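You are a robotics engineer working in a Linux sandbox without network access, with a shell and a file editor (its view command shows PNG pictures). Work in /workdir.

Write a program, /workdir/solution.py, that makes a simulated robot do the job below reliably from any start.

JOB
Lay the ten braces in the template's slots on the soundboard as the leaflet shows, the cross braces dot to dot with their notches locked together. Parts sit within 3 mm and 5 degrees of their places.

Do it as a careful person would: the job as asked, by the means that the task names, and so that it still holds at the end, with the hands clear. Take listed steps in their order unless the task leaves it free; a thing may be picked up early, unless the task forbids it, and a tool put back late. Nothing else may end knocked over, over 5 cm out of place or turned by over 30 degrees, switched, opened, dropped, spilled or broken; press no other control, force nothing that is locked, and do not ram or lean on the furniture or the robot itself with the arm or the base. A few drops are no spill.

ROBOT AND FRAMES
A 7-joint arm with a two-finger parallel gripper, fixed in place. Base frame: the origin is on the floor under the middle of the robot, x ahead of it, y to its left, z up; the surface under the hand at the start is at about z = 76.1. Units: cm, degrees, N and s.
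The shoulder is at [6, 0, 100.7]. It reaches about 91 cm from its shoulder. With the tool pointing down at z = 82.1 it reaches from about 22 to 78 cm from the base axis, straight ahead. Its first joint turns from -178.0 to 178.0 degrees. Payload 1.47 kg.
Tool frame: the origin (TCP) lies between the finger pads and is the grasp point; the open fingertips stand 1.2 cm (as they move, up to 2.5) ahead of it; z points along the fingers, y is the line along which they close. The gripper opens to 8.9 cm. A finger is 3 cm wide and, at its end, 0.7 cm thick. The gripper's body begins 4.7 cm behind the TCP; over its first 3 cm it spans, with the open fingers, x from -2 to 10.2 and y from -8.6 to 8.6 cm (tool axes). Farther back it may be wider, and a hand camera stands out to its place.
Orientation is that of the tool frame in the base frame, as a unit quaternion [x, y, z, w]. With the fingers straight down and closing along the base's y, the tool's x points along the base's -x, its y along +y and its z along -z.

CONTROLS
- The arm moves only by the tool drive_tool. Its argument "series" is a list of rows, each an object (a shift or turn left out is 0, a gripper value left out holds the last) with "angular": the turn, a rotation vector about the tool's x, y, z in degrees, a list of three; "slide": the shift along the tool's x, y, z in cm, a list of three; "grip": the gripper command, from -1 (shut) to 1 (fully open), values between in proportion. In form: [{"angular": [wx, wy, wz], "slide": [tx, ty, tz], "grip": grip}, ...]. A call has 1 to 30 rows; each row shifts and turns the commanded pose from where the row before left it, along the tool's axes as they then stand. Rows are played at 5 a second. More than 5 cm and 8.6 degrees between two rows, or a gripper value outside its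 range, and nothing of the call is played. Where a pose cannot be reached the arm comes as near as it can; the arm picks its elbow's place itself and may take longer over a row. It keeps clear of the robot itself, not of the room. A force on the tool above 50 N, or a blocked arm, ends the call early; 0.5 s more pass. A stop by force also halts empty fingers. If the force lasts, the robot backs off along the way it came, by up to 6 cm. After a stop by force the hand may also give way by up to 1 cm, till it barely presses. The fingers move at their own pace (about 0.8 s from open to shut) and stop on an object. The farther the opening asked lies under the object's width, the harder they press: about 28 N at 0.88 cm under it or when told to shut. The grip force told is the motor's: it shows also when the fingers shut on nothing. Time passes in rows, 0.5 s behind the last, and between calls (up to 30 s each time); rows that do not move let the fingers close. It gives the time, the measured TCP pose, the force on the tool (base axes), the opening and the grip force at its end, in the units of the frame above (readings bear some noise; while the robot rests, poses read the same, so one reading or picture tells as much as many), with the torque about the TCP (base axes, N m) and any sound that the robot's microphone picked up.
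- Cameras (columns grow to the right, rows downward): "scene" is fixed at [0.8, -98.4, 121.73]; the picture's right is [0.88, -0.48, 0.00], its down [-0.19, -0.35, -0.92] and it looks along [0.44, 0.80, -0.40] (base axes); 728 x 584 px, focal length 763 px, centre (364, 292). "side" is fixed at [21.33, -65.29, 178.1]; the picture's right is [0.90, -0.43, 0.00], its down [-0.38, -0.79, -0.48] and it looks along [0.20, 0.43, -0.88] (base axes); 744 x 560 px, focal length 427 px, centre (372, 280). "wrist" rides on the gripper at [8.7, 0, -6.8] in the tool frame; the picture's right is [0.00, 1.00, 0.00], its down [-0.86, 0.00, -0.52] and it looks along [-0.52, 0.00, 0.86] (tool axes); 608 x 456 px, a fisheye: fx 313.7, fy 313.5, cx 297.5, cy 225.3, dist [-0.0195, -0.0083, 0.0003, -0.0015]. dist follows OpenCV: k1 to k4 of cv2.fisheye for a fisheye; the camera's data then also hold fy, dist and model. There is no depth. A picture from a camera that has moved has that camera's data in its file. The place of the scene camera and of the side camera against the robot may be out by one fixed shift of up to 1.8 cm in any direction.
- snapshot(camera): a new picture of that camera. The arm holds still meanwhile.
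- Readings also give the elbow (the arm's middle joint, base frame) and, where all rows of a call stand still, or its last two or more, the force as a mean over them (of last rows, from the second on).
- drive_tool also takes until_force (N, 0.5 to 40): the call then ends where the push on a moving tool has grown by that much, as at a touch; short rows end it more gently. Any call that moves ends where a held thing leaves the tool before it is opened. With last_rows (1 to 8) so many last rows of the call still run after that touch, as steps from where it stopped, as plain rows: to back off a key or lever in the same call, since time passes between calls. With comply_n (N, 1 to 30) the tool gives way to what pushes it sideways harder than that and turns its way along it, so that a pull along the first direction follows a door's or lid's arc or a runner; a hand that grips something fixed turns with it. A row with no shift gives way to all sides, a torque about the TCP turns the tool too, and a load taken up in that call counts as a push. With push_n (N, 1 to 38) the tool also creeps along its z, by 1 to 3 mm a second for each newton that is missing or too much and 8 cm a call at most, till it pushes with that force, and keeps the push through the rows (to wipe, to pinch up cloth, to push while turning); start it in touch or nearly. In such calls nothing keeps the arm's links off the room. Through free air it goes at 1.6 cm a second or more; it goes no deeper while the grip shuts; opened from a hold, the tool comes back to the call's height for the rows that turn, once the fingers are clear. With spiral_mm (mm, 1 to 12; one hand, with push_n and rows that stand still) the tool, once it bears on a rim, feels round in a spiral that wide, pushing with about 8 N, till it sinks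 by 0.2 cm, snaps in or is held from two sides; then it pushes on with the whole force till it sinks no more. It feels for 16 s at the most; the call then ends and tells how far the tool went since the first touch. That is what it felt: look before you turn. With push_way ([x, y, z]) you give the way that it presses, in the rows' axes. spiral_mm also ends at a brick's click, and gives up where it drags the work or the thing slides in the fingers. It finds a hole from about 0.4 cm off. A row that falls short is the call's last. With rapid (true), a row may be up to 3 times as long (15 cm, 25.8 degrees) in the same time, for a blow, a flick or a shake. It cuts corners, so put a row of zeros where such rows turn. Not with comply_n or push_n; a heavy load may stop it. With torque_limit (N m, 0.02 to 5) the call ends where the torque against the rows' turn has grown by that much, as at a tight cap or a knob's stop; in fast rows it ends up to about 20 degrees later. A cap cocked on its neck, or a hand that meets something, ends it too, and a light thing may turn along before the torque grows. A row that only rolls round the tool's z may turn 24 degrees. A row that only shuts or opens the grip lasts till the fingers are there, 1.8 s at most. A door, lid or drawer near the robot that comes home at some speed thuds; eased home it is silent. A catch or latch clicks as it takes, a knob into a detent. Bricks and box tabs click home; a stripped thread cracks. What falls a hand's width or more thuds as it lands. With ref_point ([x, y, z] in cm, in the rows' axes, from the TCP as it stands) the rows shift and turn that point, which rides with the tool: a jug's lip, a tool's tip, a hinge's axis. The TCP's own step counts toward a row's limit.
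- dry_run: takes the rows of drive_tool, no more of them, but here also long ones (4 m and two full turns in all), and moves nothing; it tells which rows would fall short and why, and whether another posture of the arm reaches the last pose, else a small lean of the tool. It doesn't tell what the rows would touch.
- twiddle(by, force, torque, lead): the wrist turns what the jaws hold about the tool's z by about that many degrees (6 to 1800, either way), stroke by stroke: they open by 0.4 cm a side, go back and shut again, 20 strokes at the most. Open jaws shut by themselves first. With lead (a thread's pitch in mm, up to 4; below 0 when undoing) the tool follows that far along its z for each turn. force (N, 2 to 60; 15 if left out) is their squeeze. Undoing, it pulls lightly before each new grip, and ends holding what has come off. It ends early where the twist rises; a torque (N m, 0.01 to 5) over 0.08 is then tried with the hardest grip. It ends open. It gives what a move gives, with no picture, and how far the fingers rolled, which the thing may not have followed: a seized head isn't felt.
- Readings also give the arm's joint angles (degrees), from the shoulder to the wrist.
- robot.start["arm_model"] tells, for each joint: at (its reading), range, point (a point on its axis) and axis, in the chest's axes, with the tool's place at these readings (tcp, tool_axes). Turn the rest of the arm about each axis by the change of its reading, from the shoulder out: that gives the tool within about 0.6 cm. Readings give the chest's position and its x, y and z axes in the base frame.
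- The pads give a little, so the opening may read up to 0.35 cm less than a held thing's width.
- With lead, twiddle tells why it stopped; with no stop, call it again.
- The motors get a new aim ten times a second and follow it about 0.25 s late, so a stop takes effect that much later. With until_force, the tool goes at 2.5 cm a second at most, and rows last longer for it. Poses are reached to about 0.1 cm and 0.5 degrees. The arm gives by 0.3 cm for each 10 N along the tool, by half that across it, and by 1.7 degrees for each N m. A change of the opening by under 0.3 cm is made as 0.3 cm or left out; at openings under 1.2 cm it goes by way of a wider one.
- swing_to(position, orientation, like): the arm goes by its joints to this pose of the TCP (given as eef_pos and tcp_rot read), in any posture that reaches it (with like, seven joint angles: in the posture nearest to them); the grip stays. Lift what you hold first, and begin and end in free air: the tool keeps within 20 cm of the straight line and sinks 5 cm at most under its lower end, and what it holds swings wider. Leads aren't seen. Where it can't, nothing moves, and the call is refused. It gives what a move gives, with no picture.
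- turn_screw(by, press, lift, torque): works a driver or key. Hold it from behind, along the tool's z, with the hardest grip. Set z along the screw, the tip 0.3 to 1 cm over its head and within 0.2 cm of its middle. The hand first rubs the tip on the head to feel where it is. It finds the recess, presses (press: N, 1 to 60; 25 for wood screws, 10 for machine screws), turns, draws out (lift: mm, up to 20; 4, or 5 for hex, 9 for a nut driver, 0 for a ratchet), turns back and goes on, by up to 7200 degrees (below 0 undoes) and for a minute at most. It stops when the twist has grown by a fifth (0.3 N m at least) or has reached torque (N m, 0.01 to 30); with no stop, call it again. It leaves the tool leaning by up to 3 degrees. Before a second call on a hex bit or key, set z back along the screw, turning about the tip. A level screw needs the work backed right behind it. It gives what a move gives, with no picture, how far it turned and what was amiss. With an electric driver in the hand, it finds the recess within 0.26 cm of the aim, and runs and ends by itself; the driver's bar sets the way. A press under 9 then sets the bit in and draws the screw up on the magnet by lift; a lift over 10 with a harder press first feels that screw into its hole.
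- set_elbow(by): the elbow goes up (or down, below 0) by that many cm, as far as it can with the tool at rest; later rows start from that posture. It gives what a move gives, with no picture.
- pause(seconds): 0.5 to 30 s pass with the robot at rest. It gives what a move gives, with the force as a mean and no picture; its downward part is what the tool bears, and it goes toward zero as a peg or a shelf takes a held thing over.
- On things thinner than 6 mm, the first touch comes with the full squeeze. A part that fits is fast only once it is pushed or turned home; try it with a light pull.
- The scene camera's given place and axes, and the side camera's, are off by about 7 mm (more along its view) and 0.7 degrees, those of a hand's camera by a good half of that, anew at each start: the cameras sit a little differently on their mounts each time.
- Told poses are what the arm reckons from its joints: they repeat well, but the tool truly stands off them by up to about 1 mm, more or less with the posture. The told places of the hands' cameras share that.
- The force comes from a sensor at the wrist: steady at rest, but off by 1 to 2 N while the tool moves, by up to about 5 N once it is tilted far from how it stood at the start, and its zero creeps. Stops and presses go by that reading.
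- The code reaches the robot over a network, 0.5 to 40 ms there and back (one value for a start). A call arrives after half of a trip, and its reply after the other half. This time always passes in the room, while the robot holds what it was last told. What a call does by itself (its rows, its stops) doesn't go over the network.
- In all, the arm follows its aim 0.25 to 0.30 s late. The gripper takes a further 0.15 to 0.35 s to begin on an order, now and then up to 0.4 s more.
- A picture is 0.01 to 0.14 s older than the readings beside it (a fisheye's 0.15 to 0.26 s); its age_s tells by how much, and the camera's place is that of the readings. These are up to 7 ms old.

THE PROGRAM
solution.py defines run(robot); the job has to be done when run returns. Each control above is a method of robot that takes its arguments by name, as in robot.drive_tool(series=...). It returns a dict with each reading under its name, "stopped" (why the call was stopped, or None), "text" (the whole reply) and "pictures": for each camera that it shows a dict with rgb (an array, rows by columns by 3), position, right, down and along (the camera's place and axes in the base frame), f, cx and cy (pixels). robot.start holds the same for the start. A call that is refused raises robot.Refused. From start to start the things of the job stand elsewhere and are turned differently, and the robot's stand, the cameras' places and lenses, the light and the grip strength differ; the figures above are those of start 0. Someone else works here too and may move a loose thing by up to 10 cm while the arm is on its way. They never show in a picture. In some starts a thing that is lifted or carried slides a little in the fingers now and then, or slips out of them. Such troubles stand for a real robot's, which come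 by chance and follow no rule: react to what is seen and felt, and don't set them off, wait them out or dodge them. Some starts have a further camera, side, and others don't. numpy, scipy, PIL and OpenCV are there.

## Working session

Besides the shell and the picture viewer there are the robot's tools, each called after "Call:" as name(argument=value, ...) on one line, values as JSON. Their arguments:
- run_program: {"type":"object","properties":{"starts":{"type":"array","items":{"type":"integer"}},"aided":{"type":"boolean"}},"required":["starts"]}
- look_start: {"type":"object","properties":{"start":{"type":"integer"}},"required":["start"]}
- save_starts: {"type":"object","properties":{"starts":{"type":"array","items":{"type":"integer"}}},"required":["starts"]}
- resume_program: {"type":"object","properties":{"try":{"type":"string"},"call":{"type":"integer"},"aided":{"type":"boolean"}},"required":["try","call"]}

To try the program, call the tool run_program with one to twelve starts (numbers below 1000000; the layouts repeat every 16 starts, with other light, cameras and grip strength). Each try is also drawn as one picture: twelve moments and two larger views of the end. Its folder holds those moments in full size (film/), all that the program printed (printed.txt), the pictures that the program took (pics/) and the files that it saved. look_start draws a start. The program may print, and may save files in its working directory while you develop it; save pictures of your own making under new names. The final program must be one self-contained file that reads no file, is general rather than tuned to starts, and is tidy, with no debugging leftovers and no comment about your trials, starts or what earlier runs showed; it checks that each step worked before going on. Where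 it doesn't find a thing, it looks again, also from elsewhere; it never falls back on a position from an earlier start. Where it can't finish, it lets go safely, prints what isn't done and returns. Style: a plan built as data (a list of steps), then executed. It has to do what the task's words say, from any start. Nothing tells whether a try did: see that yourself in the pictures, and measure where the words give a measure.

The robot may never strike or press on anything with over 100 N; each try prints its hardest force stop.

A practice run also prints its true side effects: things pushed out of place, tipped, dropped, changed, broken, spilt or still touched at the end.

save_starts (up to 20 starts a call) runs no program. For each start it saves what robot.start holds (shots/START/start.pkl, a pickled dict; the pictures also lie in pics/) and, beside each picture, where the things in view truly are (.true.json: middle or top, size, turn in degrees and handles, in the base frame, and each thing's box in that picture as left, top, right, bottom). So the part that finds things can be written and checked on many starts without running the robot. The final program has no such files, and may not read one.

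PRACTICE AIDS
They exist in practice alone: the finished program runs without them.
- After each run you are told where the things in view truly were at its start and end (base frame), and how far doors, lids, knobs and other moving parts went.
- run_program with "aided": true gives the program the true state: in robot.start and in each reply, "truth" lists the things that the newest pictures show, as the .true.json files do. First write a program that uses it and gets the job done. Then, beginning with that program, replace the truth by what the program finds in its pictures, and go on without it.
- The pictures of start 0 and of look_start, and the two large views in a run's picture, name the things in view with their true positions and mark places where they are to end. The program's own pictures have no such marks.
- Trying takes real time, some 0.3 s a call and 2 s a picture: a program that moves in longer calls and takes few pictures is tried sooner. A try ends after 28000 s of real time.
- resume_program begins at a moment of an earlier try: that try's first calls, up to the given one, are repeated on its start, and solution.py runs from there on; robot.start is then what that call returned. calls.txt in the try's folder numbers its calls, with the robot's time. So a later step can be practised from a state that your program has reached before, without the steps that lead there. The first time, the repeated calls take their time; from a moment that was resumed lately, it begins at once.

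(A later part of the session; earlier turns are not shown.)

```bash
cd /workdir; cat dev/parts/d_arm.py; sed -n 1,330p dev/parts/e_job.py
```

```text
# ---------------------------------------------------------------- the arm

STILL = [{}, {}]
DOWN = np.diag([1.0, -1, -1, 1])


class Trouble(Exception):
    """A step did not work out."""


class BoardMoved(Trouble):
    """The template does not show where it was last seen."""


def tool_down(turn=0.0, pitch=0.0, roll=0.0):
    """Fingers down, the camera's side toward turn; a pitch above 0 makes the camera look more steeply down."""
    return level(0, 0, 0, turn) @ DOWN @ rigid(turn=(0, pitch, 0)) @ rigid(turn=(roll, 0, 0))


def hand_spheres(gap):
    """Spheres (x, y, z, radius) in the tool's frame that cover the hand."""
    knuckle = np.interp(gap, [0, FULL_GAP], [4.6, 7.0])
    pairs = [(0, gap / 2 + 0.2, 1.0, 1.7), (0, knuckle, -4.6, 2.0), (0, 3.0, -7.5, 3.4), (0, 2.6, -12, 3.9)]
    singles = [(9.4, 0, -8.0, 2.3), (6, 0, -10.5, 1.5), (-3.5, 0, -9.5, 3.0),
               (0, 0, -16, 4.8), (0, 0, -21, 4.9), (0, 0, -25, 5.0)]
    return np.array(pairs + [(x, -y, z, radius) for x, y, z, radius in pairs] + singles)


class Arm:
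    """Moves the arm and keeps its last readings and the pose it was last told to take."""

    def __init__(self, robot):
        self.robot, self.reading = robot, robot.start
        model, chest = robot.start["arm_model"], robot.start["chest position"]
        self.rest = np.array(model["at"])
        self.limits = np.array(model["range"])
        self.points = np.array(model["point"]) + chest
        self.axes = unit(np.array(model["axis"]))
        self.rest_tool = rigid(np.add(model["tcp"], chest),
                               Rotation.from_matrix(np.array(model["tool_axes"]).T).as_rotvec(degrees=True))
        self.base = self.points[0, :2]
        self.aim = self.pose

    @property
    def pose(self):
        return rigid(self.reading["eef_pos"], Rotation.from_quat(self.reading["tcp_rot"]).as_rotvec(degrees=True))

    @property
    def gap(self):
        return self.reading["finger_gap"]

    @property
    def joints(self):
        return np.array(self.reading["joint angles"])

    def bearing(self, point):
        return np.degrees(np.arctan2(point[1] - self.base[1], point[0] - self.base[0]))

    def forward(self, joints):
        """The tool's pose, and a point on and the direction of each joint's axis."""
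        link, points, axes = np.eye(4), [], []
        for point, axis, angle in zip(self.points, self.axes, joints - self.rest):
            points.append(apply(link, point))
            axes.append(link[:3, :3] @ axis)
            turn = rigid(turn=axis * angle)
            turn[:3, 3] = point - apply(turn, point)
            link = link @ turn
        return link @ self.rest_tool, np.array(points), np.array(axes)

    def posture(self, pose):
        """The joint angles, elbow up, that reach the pose with some room to spare, or None."""
        bearing = self.bearing(pose[:3, 3])
        joints = np.array([bearing, 15, 0, 110, 0, 55, wrapped(bearing - heading(pose))])
        free = [0, 1, 3, 4, 5, 6]
        for _ in range(25):
            tool, points, axes = self.forward(joints)
            miss = np.r_[pose[:3, 3] - tool[:3, 3], 30 * cv2.Rodrigues(pose[:3, :3] @ tool[:3, :3].T)[0].ravel()]
            if np.abs(miss).max() < 1e-3:
                joints[6] = wrapped(joints[6])
                inside = np.all((joints > self.limits[:, 0] + 3) & (joints < self.limits[:, 1] - 3))
                easy = joints[3] > 32 and abs(joints[4]) < 100 and joints[5] > 12 and abs(joints[6]) < 169
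                return joints if inside and easy else None
            jacobian = np.c_[np.cross(axes, tool[:3, 3] - points), 30 * axes][free].T
            step = np.degrees(np.linalg.solve(jacobian.T @ jacobian + 0.01 * np.eye(6), jacobian.T @ miss))
            joints[free] += step / max(1, np.abs(step).max() / 25)
        return None

    def spheres(self, joints, gap):
        """Spheres in the base frame that cover the hand and the forearm."""
        tool, points, _ = self.forward(joints)
        hand = hand_spheres(gap)
        forearm = np.linspace(points[3], points[5], 6) - (0, 0, 2)
        return np.r_[apply(tool, hand[:, :3]), forearm], np.r_[hand[:, 3], np.full(6, 7.0)]

    def note(self, reading):
        self.reading = reading
        return reading["stopped"]

    def swing(self, pose, joints):
        """Goes by the joints; gives why the move was stopped, if it was."""
        target = {"position": pose[:3, 3].tolist(), "orientation": Rotation.from_matrix(pose[:3, :3]).as_quat().tolist()}
        for posture in ({"like": joints.tolist()}, {}):
            try:
                stopped = self.note(self.robot.swing_to(**target, **posture))
            except self.robot.Refused:
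                continue
            self.aim = self.pose if stopped else pose
            return stopped
        return self.move(pose)

    def move(self, *poses, step=2.0, force=None):
        """Goes along straight lines through the poses; gives why the move was stopped, if it was."""
        path = [self.aim]
        for pose in poses:
            start, change = path[-1], offset(path[-1], pose)
            count = int(max(np.linalg.norm(change[:3]) / step, np.linalg.norm(change[3:]) / 7)) + 1
            path += [nudged(start, change * (k + 1) / count) for k in range(count)]
        limit = {"until_force": force} if force else {}
        for first in range(0, len(path) - 1, 28):
            part = path[first:first + 29]
            changes = [offset(start, end) for start, end in zip(part, part[1:])]
            rows = [{"slide": change[:3].tolist(), "angular": change[3:].tolist()} for change in changes]
            stopped = self.note(self.robot.drive_tool(series=rows + STILL, **limit))
            self.aim = part[-1]
            if stopped:
                way = unit(part[-1][:3, 3] - part[0][:3, 3])
                self.aim = rigid(way * (way @ (self.pose[:3, 3] - part[-1][:3, 3]))) @ part[-1]
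            if np.any(np.abs(offset(self.aim, self.pose)) > (0.3, 0.3, 0.3, 1.2, 1.2, 1.2)):
                self.aim = self.pose
                return stopped or "fell short"
            if stopped:
                return stopped
        return None

    def set_gap(self, gap):
        self.note(self.robot.drive_tool(series=[{"grip": float(np.clip(2 * gap / FULL_GAP - 1, -1, 1))}]))

    def open_wide(self):
        if self.gap < FULL_GAP - 0.5:
            self.set_gap(FULL_GAP)


# ---------------------------------------------------------------- the job

CARRY_HEIGHT = 2.4
TOUCH = 3.0


@dataclass
class Grasp:
    """A way to take a brace: the tool's pose, and how the brace then sits in the hand."""
    tool: np.ndarray
    in_hand: np.ndarray
    fit_to_lay: bool
    cost: float


def grasp_at(kind, brace, along, turn, pitch, roll):
    upright = kind.height > kind.width
    tilt = np.abs(np.sin(np.radians([pitch, roll])))
    in_hand_tip = (0.65 if upright and abs(pitch) < 7 else 0.3 if upright else 0.12) + FINGER_HALF_WIDTH * tilt[0]
    tip = in_hand_tip + kind.width / 2 * tilt[1] + (abs(pitch) >= 7 or not upright) * tilt[1]
    hand = tool_down(turn, pitch) @ rigid((0, 0, -FINGER_TIP))
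    tool = brace @ rigid((along, 0, tip), (roll, 0, 0)) @ hand
    in_hand = inverse(rigid((along, 0, tip - kind.width / 2 * tilt[1])) @ hand)
    if not upright:
        return Grasp(tool, in_hand, False, 0.5 * abs(along) + 0.2 * abs(pitch) + 2 * abs(roll))
    mark = apply(inverse(CAMERA_IN_TOOL) @ in_hand, (DOT_AT if kind.dot else kind.length / 2, 0, 0.5))
    fit_to_lay = turn == 0 and abs(pitch) < 7 and -mark[1] / mark[2] < 0.76 and abs(along) < 3.1
    if kind is BLUE:
        fit_to_lay &= along < NOTCH_AT - 2.6
    best_along = {NARROW: 2.2, WIDE: 1.2, LONG_TONE: 1.2}.get(kind, 0)
    cost = 4 * (not fit_to_lay) + 0.3 * abs(along - best_along) + 0.1 * abs(pitch) + 0.08 * abs(roll)
    return Grasp(tool, in_hand, fit_to_lay, cost)


def approach_gap(kind):
    return kind.width + 1.1


def backed_off(tool, by):
    return nudged(tool, (0, 0, -by, 0, 0, 0))


def toppling(kind, way):
    """The frame of a brace that lies on its side, in the frame of the shape that it then has."""
    return rigid((0, way * kind.height / 2, kind.width / 2), (90 * way, 0, 0))


class Job:
    def __init__(self, robot):
        self.robot, self.arm = robot, Arm(robot)
        self.mount_error = np.zeros(6)
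        self.board = self.room = None
        self.sightings = []
        self.seated = {}
        self.held = self.in_hand = self.marks = None
        self.lost_at = None

    # ------------------------------------------------------------ moving

    def clearance(self, joints, gap):
        """The least room between the arm, with what it holds, and the walls or the leaflet."""
        if self.room is None:
            return np.inf
        centres, radii = self.arm.spheres(joints, gap)
        room = np.min(self.room.room_around(centres) - radii)
        if self.held:
            room = min(room, self.room.room_around(self.held_points(self.arm.forward(joints)[0])).min())
        return room

    def held_points(self, tool):
        return apply(tool @ self.in_hand, np.outer(np.linspace(-0.5, 0.5, 9), (self.held.length, 0, 0)))

    def headroom(self, joints):
        """How high the fingers, and what they hold, are over the tallest brace on the board."""
        tool = self.arm.forward(joints)[0]
        lowest = apply(tool, [(0, 0, FINGER_TIP)])
        if self.held:
            lowest = np.r_[lowest, self.held_points(tool)]
        return lowest[:, 2].min() - (USUAL_TOP if self.board is None else self.board[2, 3]) - 1.2

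    def least_margin(self, stops):
        """How near the arm comes to anything on its way through these postures, if that is under 2 cm."""
        return min(min(self.clearance(joints, self.arm.gap), 2.5 * self.headroom(joints), 2.0)
                   for first, second in zip(stops, stops[1:])
                   for joints in np.linspace(first, second, 3 + int(np.abs(second - first).max() / 5)))

    def route(self, goal):
        """Postures that lead to the goal clear of the room."""
        start = self.arm.joints

        def routes():
            yield [goal]
            middle = self.arm.forward((start + goal) / 2)[0]
            for by in (2, 5):
                yield [self.arm.posture(raised(middle, by)), goal]
            height = max(self.arm.forward(joints)[0][2, 3] for joints in (start, goal))
            free = self.arm.bearing(self.board[:, 3]) if self.board is not None else start[0]
            for radius, by in product((44, 34), (2, 10)):
                folded = self.arm.posture(level(*(self.arm.base + (radius, 0)), height + by, 0) @ DOWN)
                if folded is None:
                    continue
                first, last, *turning = (np.r_[bearing, folded[1:6], roll] for bearing, roll in (
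                    (start[0], start[6]), (goal[0], goal[6]), (free, start[6]), (free, goal[6])))
                yield from ([(first + last) / 2, goal], [first, goal], [last, goal], [first, last, goal],
                            [turning[0], turning[1], goal], [first, *turning, last, goal])

        wanted = min(self.least_margin([joints, joints]) for joints in (start, goal)) - 0.3
        best = (-np.inf, None)
        for route in routes():
            if all(joints is not None for joints in route):
                best = max(best, (self.least_margin([start, *route]), route), key=lambda pair: pair[0])
                if best[0] >= wanted:
                    break
        if best[0] < min(wanted, 0):
            raise Trouble("there is no free way for the arm")
        return best[1]

    def check(self, stopped, since):
        """Passes on why a move was stopped, unless the brace has slipped out since the tool was at that pose."""
        if self.held and self.arm.gap < 0.35:
            back = since[:3, 3] - self.arm.pose[:3, 3]
            self.held, self.lost_at = None, self.arm.pose[:3, 3] + unit(back) * min(8, np.linalg.norm(back))
            raise Trouble("it slipped out of the fingers")
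        return stopped

    def move(self, *poses, **how):
        since = self.arm.pose
        return self.check(self.arm.move(*poses, **how), since)

    def swing(self, joints, pose=None):
        since = self.arm.pose
        stopped = self.check(self.arm.swing(self.arm.forward(joints)[0] if pose is None else pose, joints), since)
        if stopped:
            raise Trouble(f"the arm was stopped on its way: {stopped}")

    def settle(self):
        self.check(self.arm.note(self.robot.pause(seconds=0.5)), self.arm.pose)

    def rise(self, height=CARRY_HEIGHT):
        """Lifts the hand, and what it holds, to at least this height over the template."""
        missing = height - 1.2 - self.headroom(self.arm.joints)
        if missing > 0.3:
            up = raised(self.arm.aim, missing)
            self.move(up if self.arm.posture(up) is not None else backed_off(self.arm.aim, missing))

    def travel(self, pose):
        goal = self.arm.posture(pose)
        if goal is None:
            raise Trouble("it is out of reach")
        self.rise()
        for joints in self.route(goal):
            self.swing(joints, pose if joints is goal else None)
        self.settle()

    # ------------------------------------------------------------ looking

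    def look(self):
        return View(self.robot.snapshot(camera="wrist")["pictures"]["wrist"], self.arm.gap, self.mount_error)

    def look_at(self, point, distance):
        """A view of the point from a pose that is reachable and clear of the room, or None."""
        bearing, options = self.arm.bearing(point), []
        for turn, pitch, roll in product((0, 45, -45, 90, -90), (30, 15, 45, 60, 0), (0, 20, -20)):
            tool = tool_down(bearing + turn, pitch, roll)
            tool[:3, 3] = point - apply(tool @ CAMERA_IN_TOOL, (0, 0, distance))
            options.append((abs(turn) / 6 + abs(pitch - 30) + abs(roll), len(options), tool))
        for _, _, tool in sorted(options):
            joints = self.arm.posture(tool)
            if joints is not None and self.clearance(joints, FULL_GAP) > 3 and self.headroom(joints) > 3:
                self.travel(tool)
                self.arm.open_wide()
                return self.look()
        return None

    def views_over(self, board):
        """Views of the whole board from several sides, one after another."""
        bearing = self.arm.bearing(board[:, 3])
        for turn, pitch, height, inward in ((0, 28, 24, -1), (0, 0, 20, -4), (100, 12, 21, 2), (-100, 12, 21, 2)):
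            self.travel(rigid((*(board[:2, 3] - inward * direction(bearing)), USUAL_TOP + height))
                        @ tool_down(bearing + turn, pitch))
            yield self.look()

    def find_board(self):
        """Finds the board, and from several sides of it how the wrist camera sits on the hand."""
        pictures = self.robot.start["pictures"]
        views = [View(pictures["wrist"], self.arm.gap)]
        fixed = [View(picture) for name, picture in pictures.items() if name != "wrist"]
        self.arm.open_wide()

        def guesses():
            yield rough_board(views[:1])
            yield rough_board(views[:1] + fixed)
            for turn in (0, -40, 40, -80, 80):
                bearing = wrapped(self.arm.bearing(views[0].tool[:, 3]) + turn)
                self.travel(rigid((*(self.arm.base + 32 * direction(bearing)), USUAL_TOP + 32)) @ tool_down(bearing, 30))
                yield rough_board([self.look()])

        for guess in guesses():
            over, share = [], 0
            for view in [] if guess is None else self.views_over(guess):
                guess = guess if over else rough_board([view])
                if guess is None:
                    break
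                over.append(view)
                guess, self.mount_error, share = fit_board(over, guess, self.mount_error)
                trace("board", guess[:3, 3], heading(guess), self.mount_error, share)  # DEV
            if share > 0.55:
                self.board = guess
                for view in views + over:
                    view.pose = nudged(view.told, self.mount_error)
                return views + over
            self.mount_error = np.zeros(6)
        raise Trouble("the template was not found")

    def survey(self, views):
        """Maps the table round the board and notes the braces on it."""
        for x, y in ((0, -16), (36, -6), (-36, -6)):
            self.room = map_room(views, self.board)
            for share in (1, 0.8, 0.6, 0.4):
                view = self.look_at(apply(self.board, (share * x, share * y, -BOARD_HEIGHT)), 42)
                if view:
                    views.append(view)
                    break
        self.room = map_room(views, self.board)
        trace("room", self.room.table[:3, 3], heading(self.room.table), self.room.half_size, self.room.open_side, self.room.leaflet is not None and (self.room.leaflet[:3, 3], heading(self.room.leaflet)))  # DEV
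        for view in views:
            self.note_braces(view)

    def note_braces(self, view):
        """Brings the list of loose braces up to date with what the view shows."""
        seated = self.braces_on_board(self.board)
        fresh, kept = sight_braces(view, self.board, self.room, seated), []
        for old in self.sightings:
            same = [new for new in fresh if new.overlaps(old, 2.5 if new.on_board or old.on_board else 1.3)]
            if not same:
                if np.logical_or(*backdrops(view, old.line(9, 0.8), self.board, self.room, seated)).mean() < 0.8:
                    kept.append(old)
            elif all(new.quality < old.quality and (new.cut or np.abs(offset(old.pose, new.pose)[:2]).max() < 1)
                     for new in same):
                fresh = [new for new in fresh if new not in same]
                kept.append(old)
            else:
                for new in same:
                    new.failures |= old.failures
                    new.looked_at |= old.looked_at
        self.sightings = kept + fresh
        trace("sightings", " ".join(f"({s.pose[0, 3]:.1f},{s.pose[1, 3]:.1f},{heading(s.pose):.0f} L{s.length:.1f}{s.dot[:1]}{'c' * s.cut}{'B' * s.on_board})" for s in self.sightings))  # DEV

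    def scan(self, point, distance):
        view = self.look_at(np.r_[point[:2], self.room.table[2, 3]], distance)
        if view:
            self.note_braces(view)

    def inspect(self, sighting):
        sighting.looked_at, sighting.quality = True, 0
        self.scan(sighting.pose[:, 3], 32)

    def candidates(self, kind):
        """The sightings that may be a brace of this kind, the first choice first."""
        here = self.arm.pose[:3, 3]
        return sorted((seen for seen in self.sightings if seen.misfit(kind) < 1),
                      key=lambda seen: (not seen.on_board, max(seen.misfit(kind), 0.5) + 0.002 * seen.distance(here)))

    def search(self, kind):
        """Looks over the table and the board till all loose braces of this kind are known."""
        wanted = sum(step.kind is kind and step not in self.seated for step in PLAN)
        near = self.arm.pose[:3, 3] if self.lost_at is None else self.lost_at
        if self.lost_at is not None:
            self.scan(self.lost_at, 36)
            self.lost_at = None
        x, y = (np.linspace(12 - half, half - 12, 1 + int(half / 13)) for half in self.room.half_size)
        places = sorted((apply(self.room.table, (*place, 0)) for place in product(x, y)),
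                        key=lambda place: np.linalg.norm(place - near))
        places = [place for place in places if np.linalg.norm(place[:2] - self.arm.base) < 88]
        for _ in range(2 * len(places)):
            partial = [seen for seen in self.sightings if seen.cut and not seen.looked_at
                       and seen.length < kind.length + 1 and seen.dot in ("", kind.dot)]
            if len(self.candidates(kind)) >= wanted or not places:
                break
            if partial:
                self.inspect(min(partial, key=lambda seen: seen.distance(near)))
            else:
                self.scan(places.pop(0), 36)

    # ------------------------------------------------------------ taking a brace

    def finger_room(self, kind, tool, own):
        """How much room the opened fingers have from the board and the other braces."""
        across = approach_gap(kind) / 2 + 0.8
        points = apply(tool, [(x, y, FINGER_TIP) for x in (-1.5, 0, 1.5) for y in (-across, across)])
        others = [other for other in self.sightings if other is not own]
        lowest = points[:, 2].min() - self.board[2, 3]
        rooms = [np.inf]
        if lowest < -0.6:
            rooms.append(beyond_outline(apply(inverse(self.board), points)).min() - BASE_RIM)
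        elif lowest < 1.2:
            others += [Sighting(pose, seated.length) for seated, pose in self.braces_on_board(self.board)]
        return min(rooms + [other.distance(points).min() - 0.5 for other in others])

    def plan_grasp(self, kind, brace, own=None, tilts=(0, 6, -6, 12, -12, 18, -18, 23, -23)):
        flat = kind.length / 2 - kind.taper
        alongs = [along for along in (0, 0.6, 1.2, 2.2, 3, 4.5, 6, 7.5) if along <= flat - 0.6]
        alongs += [-along for along in alongs if along]
        if kind is RED:
            alongs = [along for along in alongs if abs(along - NOTCH_AT) > 1.5]
        sides = [(brace, 0), (brace, 180) if kind.dot else (brace @ level(0, 0, 0, 180), 0)]
        grasps = [grasp_at(kind, pose, along, turn, pitch, roll)
                  for (pose, turn), along, pitch, roll in product(sides, alongs, tilts, tilts)
                  if abs(roll) <= 18 and np.hypot(pitch, roll) < 26]
        best = None
        for grasp in sorted(grasps, key=lambda grasp: grasp.cost):
            if best and grasp.cost >= best.cost:
                break
            postures = [self.arm.posture(grasp.tool)]
            if postures[0] is None:
                continue
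            postures.append(self.arm.posture(backed_off(grasp.tool, 10)))
            if postures[1] is None:
                continue
            room = min(self.clearance(joints, approach_gap(kind)) for joints in postures)
            fingers = self.finger_room(kind, grasp.tool, own)
            grasp.cost += (2 * max(0, 2 - room) + 6 * max(0, 0.6 - fingers) + 20 * (fingers < 0) + 100 * (room < 0.3)
                           + 0.05 * max(0, abs(postures[0][6]) - 135) + 0.002 * abs(postures[0][6]))
            if best is None or grasp.cost < best.cost:
                best = grasp
        return best if best and best.cost < 100 else None

    def approach(self, shape, pose, sighting):
        """Brings the hand to 10 cm over a good grasp of the shape, which it gives."""
        grasp = self.plan_grasp(shape, pose, sighting)
```

```bash
cd /workdir; sed -n 331,900p dev/parts/e_job.py
```

```text
        if grasp is None:
            raise Trouble("the hand cannot get at it")
        trace("grasp", round(grasp.cost, 2), grasp.fit_to_lay, offset(DOWN, grasp.in_hand), offset(grasp.tool @ grasp.in_hand, pose)[3:], self.arm.posture(grasp.tool))  # DEV
        change = np.abs(offset(self.arm.aim, backed_off(grasp.tool, 10)))
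        if change[:3].max() > 3.5 or change[3:].max() > 15:
            self.travel(backed_off(grasp.tool, 10))
        return grasp

    def grip(self, shape, grasp):
        """Goes down to the grasp and shuts the fingers; tells whether they hold something."""
        upright = shape.height > shape.width
        if upright:
            blocked = self.move(backed_off(grasp.tool, 2), grasp.tool, step=0.4, force=5)
        else:
            blocked = self.move(backed_off(grasp.tool, 2.2), step=0.5, force=5)
            if not blocked and self.move(backed_off(grasp.tool, -0.3), step=0.15, force=TOUCH):
                self.move(backed_off(self.arm.aim, 0.12))
        if not blocked:
            self.arm.set_gap(0)
        trace("closed", blocked, self.arm.gap, offset(grasp.tool, self.arm.pose), self.arm.reading["ft_force"])  # DEV
        if blocked or self.arm.gap < 0.45:
            self.move(backed_off(grasp.tool, 10))
            return False
        x, _, z = offset(grasp.tool, self.arm.pose)[:3]
        self.held, self.in_hand, self.marks = shape, inverse(rigid((x, 0, z))) @ grasp.in_hand, None
        return True

    def lift(self, sighting):
        self.sightings.remove(sighting)
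        self.move(backed_off(self.arm.aim, 1), step=0.5)
        self.rise()

    def let_go(self):
        self.held = None
        self.arm.set_gap(max(1.35, self.arm.gap + 0.6))
        self.move(backed_off(self.arm.aim, 1.8), step=0.5)

    def note_marks(self, view):
        """Notes just how the brace looks in the hand, while it still stands on the table."""
        pose, shares = fit_brace(view, self.held, view.tool @ self.in_hand, (0.2, 0.1, 0.02, 0.01, 0.05, 0.4), (5, 3, 2, 2))
        trace("held", offset(view.tool @ self.in_hand, pose), shares)  # DEV
        self.in_hand, self.marks = inverse(view.tool) @ pose, traced_edges(view, self.held, pose)

    def measure_held(self, view):
        """Notes whether, and how, the brace has slid in the fingers."""
        pose = view.tool @ self.in_hand
        marks = self.marks.only(view.sees(apply(pose, self.marks.points)))

        def fit(spread, reaches):
            change, miss = fit_edges([(view, marks, lambda values: nudged(pose, values))], spread, reaches)
            return sum(shares_of(marks, miss).values()), change, shares_of(marks, miss)

        score, change, shares = fit([0.002] * 6, (2,))
        trace("  same", round(score, 2), shares)  # DEV
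        for reaches in ((3, 2), (8, 4, 2), (16, 8, 4, 2), (32, 16, 8, 4, 2)):
            if min(shares.values()) < 0.7:
                slid = fit((0.6, 0.02, 0.3, 0.01, 4, 0.1), reaches)
                trace("  slid", round(slid[0], 2), *slid[1:])  # DEV
                if slid[0] > score + 0.5:
                    score, change, shares = slid
        self.in_hand = nudged(self.in_hand, change)

    def take(self, kind, sighting):
        """Picks up the sighted brace if it stands or lies on the table; tells whether it can be laid like this."""
        self.approach(kind, sighting.pose, sighting)
        self.arm.set_gap(approach_gap(kind) + 1.5)
        slack = (kind.length - sighting.length) / 2
        places = [nudged(sighting.pose, (shift, 0, 0, 0, 0, 0)) for shift in ((slack, -slack) if slack > 0.4 else (0,))]
        guesses = [place @ level(0, 0, 0, turn) for turn in ((0, 180) if kind.dot else (0,)) for place in places]
        brace = identify(self.look(), kind, guesses + [place @ toppling(kind, way) for place in places for way in (1, -1)])
        if brace is None:
            return False
        upright = brace[2, 2] > 0.7
        shape = kind if upright else kind.on_its_side()
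        to_shape = np.eye(4) if upright else inverse(toppling(kind, np.sign(brace[2, 1])))
        sighting.pose, sighting.length, sighting.cut = brace @ to_shape, kind.length, False
        grasp = self.approach(shape, sighting.pose, sighting)
        self.arm.set_gap(approach_gap(shape))
        if self.move(backed_off(grasp.tool, 6), backed_off(grasp.tool, 2.5)):
            raise Trouble("the hand did not get to it")
        again = identify(self.look(), kind, [brace])
        if again is None:
            self.move(backed_off(grasp.tool, 10))
            return False
        grasp.tool = again @ inverse(brace) @ grasp.tool
        if not self.grip(shape, grasp):
            return False
        if abs(self.arm.gap - shape.width) > 0.12:
            self.let_go()
            return False
        if upright:
            self.note_marks(self.look())
        top_side = np.sign(grasp.tool[:3, 1] @ brace[:3, 2])
        self.lift(sighting)
        if not upright and abs(self.in_hand[0, 3]) < 0.8 and abs(self.in_hand[2, 0]) < 0.12:
            self.stand_up(kind, top_side)
        return grasp.fit_to_lay

    def take_fallen(self, kind, sighting):
        """Picks up a brace that rests on other things; two views tell how it runs."""
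        seen = []
        for side in (8, -8):
            view = self.look_at(apply(sighting.pose, (0, side, 0)), 27)
            same = [new for new in (sight_braces(view, self.board, self.room, self.braces_on_board(self.board))
                                    if view else []) if new.overlaps(sighting, 3)]
            if not same:
                return
            seen.append(max(same, key=lambda new: new.length))
        start, end = triangulated(*sorted(seen, key=lambda new: -new.length))
        x, y, z = unit(end - start)
        middle = (start + end) / 2
        middle[2] = max(middle[2] - 0.65, self.room.table[2, 3])
        pose = level(*middle, np.degrees(np.arctan2(y, x))) @ rigid(turn=(0, -np.degrees(np.arcsin(z)), 0))
        trace("fallen", start, end)  # DEV
        shape = kind.on_its_side()
        grasp = self.approach(shape, pose, sighting)
        self.arm.set_gap(approach_gap(shape))
        self.move(backed_off(grasp.tool, 4))
        if self.grip(shape, grasp):
            self.lift(sighting)

    def stand_up(self, kind, top_side):
        """Turns upright a brace that is held by its foot and its top.

        The hand turns till it points upward with the foot on the lower finger. When the fingers
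        open a little, the brace tips over onto that finger, and they shut on its sides.
        """
        slope = 14 + np.degrees(np.arctan2(kind.width, 0.9 * kind.height))

        def stops(bearing):
            return [np.array([bearing, 0, 0, 115, 0, wrist, -90 * top_side]) for wrist in (65, 20, -25, -25 - slope)]

        free = [bearing for bearing in self.arm.bearing(self.board[:, 3]) + np.array([-35, 35, -25, 25, 0])
                if self.least_margin(stops(bearing)) >= 2]
        if not free:
            raise Trouble("there is no room to turn it over")
        way = stops(min(free, key=lambda bearing: abs(bearing - self.arm.joints[0])))
        self.travel(self.arm.forward(way[0])[0])
        for joints in way[1:]:
            self.swing(joints)
        self.settle()
        trace("up", self.arm.pose, self.arm.joints)  # DEV
        self.look()  # DEV
        self.arm.set_gap(np.hypot(kind.width, kind.height) + 0.35)
        self.settle()
        self.look()  # DEV
        self.arm.set_gap(0)
        trace("turned", self.arm.gap)  # DEV
        self.look()  # DEV
        if self.arm.gap < kind.width + 0.15:
            self.in_hand = self.in_hand @ rigid((0, 0, kind.width))
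        try:
            self.settle()
        finally:
            for joints in way[-2::-1]:
                self.swing(joints)

    def set_down(self, kind):
        """Puts the held brace on a free place of the table where it is easy to take."""
        here = self.arm.pose @ self.in_hand
        body = np.outer(np.linspace(-0.5, 0.5, 3 + int(kind.length)), (kind.length, 0, 0))
        span = np.arange(-60, 61, 3)
        places = sorted(product(span, span, (0, 30, -30, 60, -60, 90, -90, 135, -135)),
                        key=lambda place: np.hypot(*place[:2]) + abs(place[2]) / 6)
        for x, y, turn in places:
            brace = level(here[0, 3] + x, here[1, 3] + y, self.room.table[2, 3], heading(here) + turn)
            points = apply(brace, body)
            if (not 30 < np.linalg.norm(brace[:2, 3] - self.arm.base) < 68
                    or self.room.edge_distances(points).min() < 4 or self.room.room_around(points).min() < 4
                    or beyond_outline(apply(inverse(self.board), points)).min() < BASE_RIM + 3
                    or any(other.distance(points).min() < 3.5 for other in self.sightings)):
                continue
            tool = brace @ inverse(self.in_hand)
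            postures = [self.arm.posture(raised(tool, by)) for by in (0, BOARD_HEIGHT + CARRY_HEIGHT + 1)]
            if any(joints is None or self.clearance(joints, 2) < 1.5 for joints in postures):
                continue
            grasp = self.plan_grasp(kind, brace, tilts=(0,))
            if grasp and grasp.cost < 1.5:
                break
        else:
            raise Trouble("there is no free place on the table")
        trace("set down", brace[:3, 3], heading(brace))  # DEV
        self.travel(raised(tool, BOARD_HEIGHT + CARRY_HEIGHT + 1))
        if self.marks:
            self.measure_held(self.look())
        tool = brace @ inverse(self.in_hand)
        if not self.move(raised(tool, 2), step=0.5, force=TOUCH):
            self.move(raised(tool, -1), step=0.15, force=TOUCH)
        trace("set", offset(tool, self.arm.pose))  # DEV
        self.sightings.append(Sighting(brace, kind.length, quality=0))
        self.let_go()

    def fetch(self, kind):
        """Ends with a brace of this kind in the hand, held so that it can be laid."""
        self.search(kind)
        for _ in range(12):
            if not self.candidates(kind):
                self.search(kind)
            if not self.candidates(kind):
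                break
            sighting = self.candidates(kind)[0]
            sighting.failures[kind] += 1
            if sighting.on_board or sighting.failures[kind] > 2:
                self.take_fallen(kind, sighting)
            elif self.take(kind, sighting):
                return
            if self.held:
                self.set_down(kind)
            else:
                self.inspect(sighting)
        for sighting in self.sightings:
            del sighting.failures[kind]
        raise Trouble("it was not found, or could not be taken")

    # ------------------------------------------------------------ laying a brace

    def braces_on_board(self, board):
        return [(step.kind, board @ pose) for step, pose in self.seated.items()]

    def board_as_seen(self, views, others=()):
        """The board's pose as the last of these views, all taken close together, has it."""
        def track(index, view):
            braces = self.braces_on_board(self.board) + list(others)
            if self.held:
                braces.append((self.held, view.tool @ self.in_hand))

            def place(values):
                slack = values[6 + 6 * index:12 + 6 * index] if view is not views[-1] else np.zeros(6)
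                return view.pose @ inverse(nudged(view.pose, slack)) @ nudged(self.board, values)
            return view, visible_template(view, self.board, braces), place

        spread = [0.12] * 3 + [0.15] * 3 + ([0.015] * 3 + [0.04] * 3) * (len(views) - 1)
        values, miss = fit_edges([track(index, view) for index, view in enumerate(views)], spread, (5, 3, 2, 1.5))
        trace("board seen", values[:6], len(miss), round(np.mean(miss < 1), 2))  # DEV
        if np.mean(miss < 1) < 0.55:
            raise BoardMoved("the board is no longer where it was")
        return nudged(self.board, values)

    def follow_board(self):
        """Finds the board anew after it has been moved."""
        held, views = self.held, self.views_over(self.board)
        view = next(views)
        guess = rough_board([view])
        if guess is not None:
            guess, _, share = fit_board([view, next(views)], guess, self.mount_error)
            if share > 0.4:
                self.board = guess

    def seat_of(self, step):
        """Where the brace is to end, in the board's frame; the blue one goes by the red one's notch."""
        seat = slot_pose(step)
        if step.kind is BLUE:
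            notch = apply(inverse(seat) @ self.seated[PLAN[0]], (NOTCH_AT, 0, 0))
            seat = seat @ rigid((np.clip(notch[0] - NOTCH_AT, -0.05, 0.05), np.clip(notch[1] / 2, -0.03, 0.03), 0))
        return seat

    def choose_seat(self, step):
        """The seat with the hand turned the easier way, and an offset beside it from which to look."""
        options = []
        asides = [(-5, 0)] if step.kind is FINGER else [(0, 2.2), (0, -2.2)]
        for turn, aside in product([0] if step.kind.dot else [0, 180], asides):
            seat = self.seat_of(step) @ level(0, 0, 0, turn)
            beside = rigid((*aside, SLOT_DEPTH + CARRY_HEIGHT))
            postures = [self.arm.posture(self.board @ pose @ inverse(self.in_hand)) for pose in (seat, seat @ beside)]
            if all(joints is not None for joints in postures):
                room = min(self.clearance(joints, 2) for joints in postures)
                options.append((max(0, 2 - room) + abs(postures[0][6]) / 180, len(options), seat, beside))
        if not options:
            raise Trouble("its slot is out of reach")
        return min(options)[2:]

    def check_hold(self, view):
        """Measures the held brace and makes sure that the fingertips will clear the template."""
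        self.measure_held(view)
        tips = apply(inverse(self.in_hand), [(x, 0, FINGER_TIP) for x in (-FINGER_HALF_WIDTH, FINGER_HALF_WIDTH)])
        if not 0.3 < tips[:, 2].min() < self.held.height - 0.2 or abs(self.in_hand[2, 0]) > 0.25:
            raise Trouble("it has slid too far in the fingers")

    def lay(self, step):
        kind = step.kind
        seat, beside = self.choose_seat(step)
        hover = kind.height / 2 + 1.1 if kind is BLUE else SLOT_DEPTH + 0.4
        self.travel(self.board @ seat @ beside @ inverse(self.in_hand))
        first = self.look()
        self.check_hold(first)
        board = self.board_as_seen([first])

        def over(height, x=0.0, y=0.0):
            return board @ seat @ rigid((x, y, height)) @ inverse(self.in_hand)

        self.move(over(SLOT_DEPTH + CARRY_HEIGHT), over(hover + 0.8))
        for attempt, (x, y) in enumerate([(0, 0)] * 3 + [(0.1, 0), (-0.1, 0), (0, 0.05), (0, -0.05), (0, 0)]):
            self.move(over(hover, x, y), step=0.5, force=5)
            view = self.look()
            self.check_hold(view)
            board = self.board_as_seen([first, view])
            error = offset(board @ seat, view.tool @ self.in_hand)
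            trace("hover error", error, "ends", round(error[1] + np.radians(error[5]) * kind.length / 2, 3), round(error[1] - np.radians(error[5]) * kind.length / 2, 3), "resid", offset(self.arm.aim, view.tool))  # DEV
            if abs(error[0] - x) > 0.1 or abs(error[1] - y) > 0.08:
                continue
            self.move(raised(self.arm.aim, -error[2] - 0.3), step=0.1, force=TOUCH)
            error = offset(board @ seat, self.arm.pose @ self.in_hand)
            trace("DOWN", kind.name, attempt, error, self.arm.reading["ft_force"], self.arm.reading["wrist_torque"])  # DEV
            if error[2] < 0.22:
                break
            self.look()  # DEV
            self.move(raised(self.arm.aim, 0.8), nudged(over(hover + 0.5), (0.4, 0.4, 0, 0, 0, 1.5)))
        else:
            raise Trouble("it did not go into its slot")
        self.let_go()
        self.move(backed_off(self.arm.aim, 3.2))
        view = self.look()
        board = self.board_as_seen([view], [(kind, board @ seat)])
        pose, shares = fit_brace(view, kind, board @ seat, (0.3, 0.3, 0.03, 0.01, 0.05, 1), (5, 3, 2, 2))
        trace("seated", offset(board @ seat, pose), shares)  # DEV
        if shares["side"] < 0.6 or np.abs(offset(board @ seat, pose)[:2]).max() > 0.3:
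            self.lost_at = pose[:3, 3]
            raise Trouble("it did not stay in its slot")
        self.seated[step] = inverse(board) @ pose

    def do(self, step):
        """Fetches and lays the step's brace, anew after any trouble; tells whether it is seated."""
        for _ in range(6):
            try:
                if self.held:
                    self.set_down(step.kind)
                self.fetch(step.kind)
                self.lay(step)
                return True
            except BoardMoved:
                self.follow_board()
            except Trouble as trouble:
                print(f"The {step.kind.name}: {trouble}.")
                trace("TROUBLE", trouble)  # DEV
        return False

    def verify(self):
        """Looks at the board from several sides and forgets each brace that is not down in its slot."""
        self.arm.open_wide()
        views = list(self.views_over(self.board))
        boards = [self.board_as_seen([view]) for view in views]
        for step, pose in list(self.seated.items()):
            def track(view, board):
                return view, brace_edges(view, step.kind, board @ pose), lambda values: nudged(board @ pose, values)

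            tracks = [track(view, board) for view, board in zip(views, boards)]
            change, miss = fit_edges(tracks, (0.3, 0.3, 0.3, 0.01, 2, 1), (6, 3, 2))
            ends = apply(inverse(slot_pose(step)) @ nudged(pose, change), [(side * step.kind.length / 2, 0, 0) for side in (1, -1)])
            trace("verify", step.kind.name, change, ends.ravel(), len(miss), round(np.mean(miss < 1), 2))  # DEV


def run(robot):
    job = Job(robot)
    job.survey(job.find_board())
    for step in PLAN:
        trace("=====", step.kind.name, job.arm.reading["time_s"])  # DEV
        if not job.do(step):
            break
    job.verify()
```

```bash
cd /workdir; ls runs; grep -v sightings runs/011_start0/trace.txt | cut -c1-220 | sed -n 1,120p
```

```text
002_start10
003_start0
004_start0
005_start0
006_start0
007_start0
008_start0
009_start0
010_start0
011_start0
012_start0
013_start0
[3|1] board [41.254 -6.416 77.059] 89.77558673654273 [ 0.003 -0.022  0.114 -0.092 -0.067 -0.007] 0.9408014571948998
[6|2] board [41.366 -6.448 76.486] 89.84829274119943 [ 0.    -0.134  0.678 -0.029 -0.054 -0.109] 0.9289383561643836
[9|3] board [41.539 -6.156 76.48 ] 89.86362190668702 [-0.324 -0.244  0.645 -0.008 -0.037 -0.131] 0.9234737747205503
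[12|4] board [41.539 -6.164 76.478] 89.88055410018578 [-0.319 -0.235  0.635 -0.003 -0.029 -0.15 ] 0.9238754325259516
[21|7] room [62.139 -5.364 73.878] 90.0 [62.4 41.8] 1 (array([66.739, -0.564, 73.878]), np.float64(-76.44023783507198))
[21|7] ===== short tone bar 33.9
[21|7] grasp 0.1 True [ 0.    0.   -3.12  0.    0.    0.  ] [  -0.   -0. -180.] [-42.26   59.869   0.     58.05    0.001  62.082 -51.675]
[25|8]   identify short tone bar True [ 57.474 -46.641  73.954] -170.66 {back:1.00 front:1.00 side:1.00}
[25|8] grasp 0.1 True [ 0.    0.   -3.12  0.    0.    0.  ] [  -0.    0. -180.] [-42.19   59.73    0.     58.177   0.001  62.095 -51.541]
[28|9]   identify short tone bar True [ 57.529 -46.624  74.026] -170.67 {back:1.00 front:1.00 side:1.00}
[30|9] closed None 0.63 [-0.015  0.034 -0.054  0.219  0.135 -0.069] [-0.3, -0.6, 0.0]
[31|10] held [-0.03  -0.048  0.013  0.    -0.014 -0.082] {back:1.00 front:1.00 side:1.00}
[34|10] TEXT out of reach, approached as far as the arm can: row 2 (row 2: the arm is stretched; short by 0.5 cm and 6.0 degrees)
[36|10] TEXT out of reach, approached as far as the arm can: row 3 (row 3: the arm is stretched; short by 1.7 cm and 0.0 degrees)
[40|11] grasp 0.1 True [ 0.    0.   -3.12  0.    0.    0.  ] [  -0.   -0. -180.] [-38.344  47.077   0.     81.197   0.     51.727 -47.62 ]
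[44|12]   identify short tone bar True [ 56.28  -39.509  73.943] -170.92 {back:1.00 front:1.00 side:0.53}
[44|12]   identify short tone bar False [ 56.409 -40.586  74.253] -170.87 {back:0.00 front:0.00 side:0.88 taper:0.07}
[44|12]   identify short tone bar False [ 56.289 -39.215  74.267] -170.92 {back:1.00 front:1.00 side:1.00 taper:1.00}
[44|12] grasp 0.09 False [ 0.    0.   -2.59  0.    0.    0.  ] [  -0.    0. -180.] [-38.384  47.43    0.     81.41    0.     51.161 -47.475]
[47|13]   identify short tone bar False [ 56.331 -39.217  74.4  ] -171.03 {back:1.00 front:1.00 side:0.90 taper:1.00}
[51|13] closed None 1.44 [ 0.     0.002 -0.025 -0.114 -0.009  0.141] [-0.3, 0.0, 0.0]
[59|13] up [[  0.57   -0.545   0.614  49.59 ]
 [  0.821   0.375  -0.43  -30.29 ]
 [  0.004   0.75    0.662 144.58 ]
 [  0.      0.      0.      1.   ]] [-32.5   0.   -2.1 114.9   0.3 -66.3 -90. ]
[64|15] turned 0.0
[69|16] TROUBLE it slipped out of the fingers
[69|16] TROUBLE it was not found, or could not be taken
[69|16] TROUBLE it was not found, or could not be taken
[69|16] TROUBLE it was not found, or could not be taken
[69|16] TROUBLE it was not found, or could not be taken
[69|16] TROUBLE it was not found, or could not be taken
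[69|16] ===== finger brace 99.7
[72|16] TEXT heard: thud
[74|17] REFUSED swing_to it found no way there; nothing moved
[122|33] grasp 0.06 True [ 0.    0.   -3.12  0.    0.    0.  ] [  -0.   -0. -180.] [-64.374  17.811   0.    131.062  -0.001  31.128 -28.947]
[127|34]   identify finger brace True [ 25.86  -41.469  73.873] 144.15 {back:0.00 foot:1.00 front:1.00 side:1.00}
[127|34]   identify finger brace False [ 25.815 -41.864  74.228] 144.48 {back:1.00 front:0.00 side:0.62 taper:0.05}
[127|34]   identify finger brace False [ 26.204 -41.326  74.219] 144.38 {back:1.00 front:0.00 side:0.62 taper:0.15}
[131|35] grasp 0.06 True [ 0.    0.   -3.12  0.    0.    0.  ] [  -0.   -0. -180.] [-64.319  17.93    0.    130.875  -0.001  31.196 -28.925]
[135|36]   identify finger brace True [ 25.902 -41.424  73.904] 144.24 {back:1.00 foot:0.00 front:1.00 side:1.00}
[135|36] grasp 0.06 True [ 0.    0.   -3.12  0.    0.    0.  ] [  -0.   -0. -180.] [-64.362  17.836   0.    130.962  -0.     31.203 -28.608]
[138|37]   identify finger brace True [ 25.876 -41.411  73.944] 144.05 {back:1.00 foot:1.00 front:1.00 side:1.00}
[140|37] closed None 0.63 [-0.035  0.012 -0.036  0.108 -0.034 -0.055] [0.0, -0.5, 0.0]
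[141|38] held [-0.    -0.046  0.025  0.     0.022 -0.266] {back:1.00 foot:1.00 front:1.00 side:1.00}
[195|54] grasp 0.05 True [ 0.    0.   -3.12  0.    0.    0.  ] [  -0.   -0. -180.] [-64.943  18.176   0.    130.488  -0.001  31.338 -26.876]
[200|55]   identify finger brace True [ 25.618 -41.582  73.897] 142.41 {back:1.00 foot:0.00 front:1.00 side:0.55}
[200|55]   identify finger brace False [ 24.825 -42.246  74.219] 141.74 {back:0.25 front:0.00 side:0.81 taper:0.10}
[200|55]   identify finger brace False [ 25.901 -41.392  74.263] 141.89 {back:1.00 front:1.00 side:1.00 taper:0.75}
[200|55] grasp 0.05 False [ 0.    0.   -2.59  0.    0.    0.  ] [  -0.    0. -180.] [-65.096  18.943   0.    130.379  -0.001  30.68  -26.993]
[203|56]   identify finger brace False [ 26.18  -41.562  74.27 ] 142.13 {back:1.00 front:0.00 side:1.00 taper:0.50}
[208|57] grasp 0.06 True [ 0.    0.   -3.12  0.    0.    0.  ] [  -0.   -0. -180.] [-65.001  18.244   0.    130.379  -0.001  31.377 -27.706]
[212|58]   identify finger brace True [ 25.698 -41.597  73.916] 142.23 {back:0.00 foot:1.00 front:1.00 side:0.55}
[212|58]   identify finger brace False [ 24.78  -42.17   74.212] 141.37 {back:0.25 front:0.00 side:0.86 taper:0.15}
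[212|58]   identify finger brace False [ 25.955 -41.392  74.255] 141.68 {back:0.00 front:1.00 side:1.00 taper:0.95}
[222|61] fallen [ 27.546 -43.426  74.51 ] [ 23.645 -40.386  74.55 ]
[222|61] grasp 0.05 False [ 0.    0.   -2.59  0.    0.    0.  ] [  -0.   -0. -180.] [-64.896  19.264   0.    129.874  -0.403  31.274 -26.627]
[230|61] closed None 1.35 [-0.003  0.002 -0.27   0.068 -0.048  0.137] [-0.3, -0.5, 0.2]
[232|61] set down [ 28.6   -41.835  73.878] -38.065794680720174
[236|61] set [ 0.032  0.021 -0.001  0.037  0.108 -0.037]
[238|61] grasp 0.05 True [ 0.    0.   -3.12  0.    0.    0.  ] [0. 0. 0.] [-61.644  20.114   0.    127.405  -0.001  32.482 -23.583]
[243|62]   identify finger brace True [ 28.691 -41.548  73.904] -38.27 {back:1.00 foot:0.80 front:0.20 side:0.57}
[243|62]   identify finger brace False [ 28.989 -41.368  74.258] -38.26 {back:1.00 front:0.00 side:1.00 taper:1.00}
[243|62]   identify finger brace False [ 28.374 -42.585  74.199] -38.65 {back:0.25 front:0.00 side:0.86 taper:0.10}
[247|63] grasp 0.05 True [ 0.    0.   -3.12  0.    0.    0.  ] [  -0.   -0. -180.] [-61.609  20.112   0.    127.408  -0.001  32.481 -23.222]
[251|64]   identify finger brace True [ 28.732 -41.536  73.896] 141.71 {back:0.00 foot:1.00 front:1.00 side:0.55}
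[251|64]   identify finger brace False [ 28.622 -42.744  74.216] 142.36 {back:0.00 front:0.25 side:0.86 taper:0.15}
[251|64]   identify finger brace False [ 29.042 -41.377  74.281] 141.62 {back:0.00 front:1.00 side:1.00 taper:1.00}
[261|67] fallen [ 30.526 -43.361  74.437] [ 26.68  -40.325  74.563]
[261|67] grasp 0.04 False [ 0.    0.   -2.59  0.    0.    0.  ] [  -0.    0. -180.] [-61.451  21.534   0.    125.936  -1.036  33.884 -22.309]
[269|67] closed None 1.35 [-0.002  0.029 -0.252  0.234  0.05  -0.218] [0.0, -0.1, -0.2]
[271|67] set down [ 28.624 -41.819  73.878] -38.06320551872296
[275|67] set [ 0.008 -0.003 -0.069  0.179 -0.183  0.003]
[277|67] grasp 0.05 True [ 0.    0.   -3.12  0.    0.    0.  ] [ 0.  0. -0.] [-61.609  20.11    0.    127.411  -0.001  32.48  -23.551]
[282|68]   identify finger brace True [ 28.725 -41.516  73.901] -38.09 {back:1.00 foot:1.00 front:0.00 side:0.55}
[282|68]   identify finger brace False [ 29.056 -41.372  74.273] -38.11 {back:0.25 front:1.00 side:1.00 taper:1.00}
[282|68]   identify finger brace False [ 28.549 -42.674  74.214] -38.08 {back:0.25 front:0.00 side:0.86 taper:0.10}
[286|69] grasp 0.05 True [ 0.    0.   -3.12  0.    0.    0.  ] [  -0.   -0. -180.] [-61.605  20.086   0.    127.449  -0.001  32.465 -23.357]
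[290|70]   identify finger brace True [ 28.743 -41.508  73.908] 141.65 {back:0.00 foot:1.00 front:1.00 side:0.55}
[290|70]   identify finger brace False [ 28.625 -42.719  74.214] 142.1 {back:0.00 front:0.25 side:0.86 taper:0.20}
[290|70]   identify finger brace False [ 29.086 -41.38   74.27 ] 141.8 {back:0.75 front:0.00 side:1.00 taper:0.80}
[300|73] fallen [ 30.532 -43.327  74.532] [ 26.69  -40.299  74.617]
[300|73] grasp 0.05 False [ 0.    0.   -2.59  0.    0.    0.  ] [   0.   -0. -180.] [-61.49   21.219   0.    126.465  -0.716  33.232 -22.645]
[308|73] closed None 1.35 [ 0.005  0.005 -0.206 -0.122 -0.056 -0.073] [-0.1, -0.8, -0.1]
[310|73] set down [ 28.612 -41.81   73.878] -38.175594373512325
[314|73] set [ 0.04   0.028 -0.056  0.108 -0.037 -0.001]
[316|73] grasp 0.05 True [ 0.    0.   -3.12  0.    0.    0.  ] [ 0.  0. -0.] [-61.616  20.091   0.    127.442  -0.001  32.468 -23.446]
[321|74]   identify finger brace True [ 28.741 -41.534  73.909] -38.09 {back:1.00 foot:0.60 front:0.40 side:0.54}
[321|74]   identify finger brace False [ 29.018 -41.351  74.27 ] -38.86 {back:1.00 front:0.25 side:1.00 taper:0.90}
[321|74]   identify finger brace False [ 27.836 -42.106  74.23 ] -39.41 {back:0.00 front:0.50 side:0.86 taper:0.20}
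[325|75] grasp 0.05 True [ 0.    0.   -3.12  0.    0.    0.  ] [  -0.   -0. -180.] [-61.607  20.11    0.    127.411  -0.001  32.48  -23.178]
[329|76]   identify finger brace True [ 28.712 -41.494  73.882] 141.29 {back:0.40 foot:0.00 front:1.00 side:0.54}
[329|76]   identify finger brace False [ 28.542 -42.667  74.215] 141.22 {back:0.00 front:0.50 side:0.86 taper:0.15}
[329|76]   identify finger brace False [ 29.034 -41.343  74.281] 140.93 {back:1.00 front:1.00 side:1.00 taper:1.00}
[329|76] grasp 0.05 False [ 0.    0.   -2.59  0.    0.    0.  ] [   0.    0. -180.] [-61.653  20.796   0.    127.351  -0.001  31.855 -22.584]
[332|77]   identify finger brace False [ 29.281 -41.526  74.299] 141.46 {back:1.00 front:0.00 side:1.00 taper:0.50}
[343|80] fallen [ 30.536 -43.377  74.464] [ 26.722 -40.325  74.551]
[343|80] grasp 0.04 False [ 0.    0.   -2.59  0.    0.    0.  ] [  -0.   -0. -180.] [-61.493  21.353   0.    126.348  -0.718  33.235 -22.237]
[351|80] closed None 1.35 [ 0.041  0.016 -0.233  0.053 -0.221  0.025] [-0.3, 0.0, -0.1]
[353|80] set down [ 28.662 -41.835  73.878] -38.682333179525216
[357|80] set [ 0.025  0.006 -0.059  0.178 -0.184 -0.037]
[359|80] TROUBLE it was not found, or could not be taken
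[359|80] grasp 0.05 True [ 0.    0.   -3.12  0.    0.    0.  ] [0. 0. 0.] [-61.577  20.155   0.    127.339  -0.001  32.507 -22.9  ]
[364|81]   identify finger brace True [ 28.822 -41.52   73.914] -39.0 {back:1.00 foot:1.00 front:0.00 side:0.54}
[364|81]   identify finger brace False [ 29.115 -41.352  74.275] -39.2 {back:1.00 front:0.00 side:1.00 taper:0.80}
[364|81]   identify finger brace False [ 28.7   -42.728  74.222] -38.26 {back:0.25 front:0.00 side:0.86 taper:0.15}
[368|82] grasp 0.05 True [ 0.    0.   -3.12  0.    0.    0.  ] [  -0.   -0. -180.] [-61.519  20.188   0.    127.286  -0.001  32.527 -22.746]
[372|83]   identify finger brace True [ 28.824 -41.547  73.897] 140.95 {back:0.00 foot:1.00 front:1.00 side:0.55}
[372|83]   identify finger brace False [ 28.687 -42.749  74.215] 142.06 {back:0.00 front:0.25 side:0.86 taper:0.15}
[372|83]   identify finger brace False [ 29.153 -41.411  74.278] 141.42 {back:1.00 front:1.00 side:1.00 taper:1.00}
[372|83] grasp 0.05 False [ 0.    0.   -2.59  0.    0.    0.  ] [   0.    0. -180.] [-61.563  20.97    0.    127.075  -0.001  31.956 -22.986]
[375|84]   identify finger brace False [ 29.325 -41.52   74.282] 141.04 {back:1.00 front:0.00 side:1.00 taper:0.50}
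[386|87] fallen [ 30.573 -43.388  74.428] [ 26.779 -40.29   74.631]
[386|87] grasp 0.04 False [ 0.    0.   -2.59  0.    0.    0.  ] [   0.   -0. -180.] [-61.256  22.017   0.    124.919  -1.544  35.279 -20.749]
[394|87] closed None 1.35 [ 0.013 -0.017 -0.294  0.237 -0.021 -0.194] [-0.6, -0.3, 0.3]
[396|87] set down [ 28.674 -41.776  73.878] -39.040305018952616
[400|87] set [ 0.008  0.001 -0.068  0.031 -0.254  0.113]
[402|87] grasp 0.04 True [ 0.    0.   -3.12  0.    0.    0.  ] [0. 0. 0.] [-61.532  20.09    0.    127.443  -0.001  32.468 -22.496]
[407|88]   identify finger brace True [ 28.746 -41.439  73.872] -39.38 {back:1.00 foot:0.80 front:0.00 side:0.55}
[407|88]   identify finger brace False [ 29.084 -41.295  74.263] -39.42 {back:1.00 front:1.00 side:1.00 taper:0.90}
```

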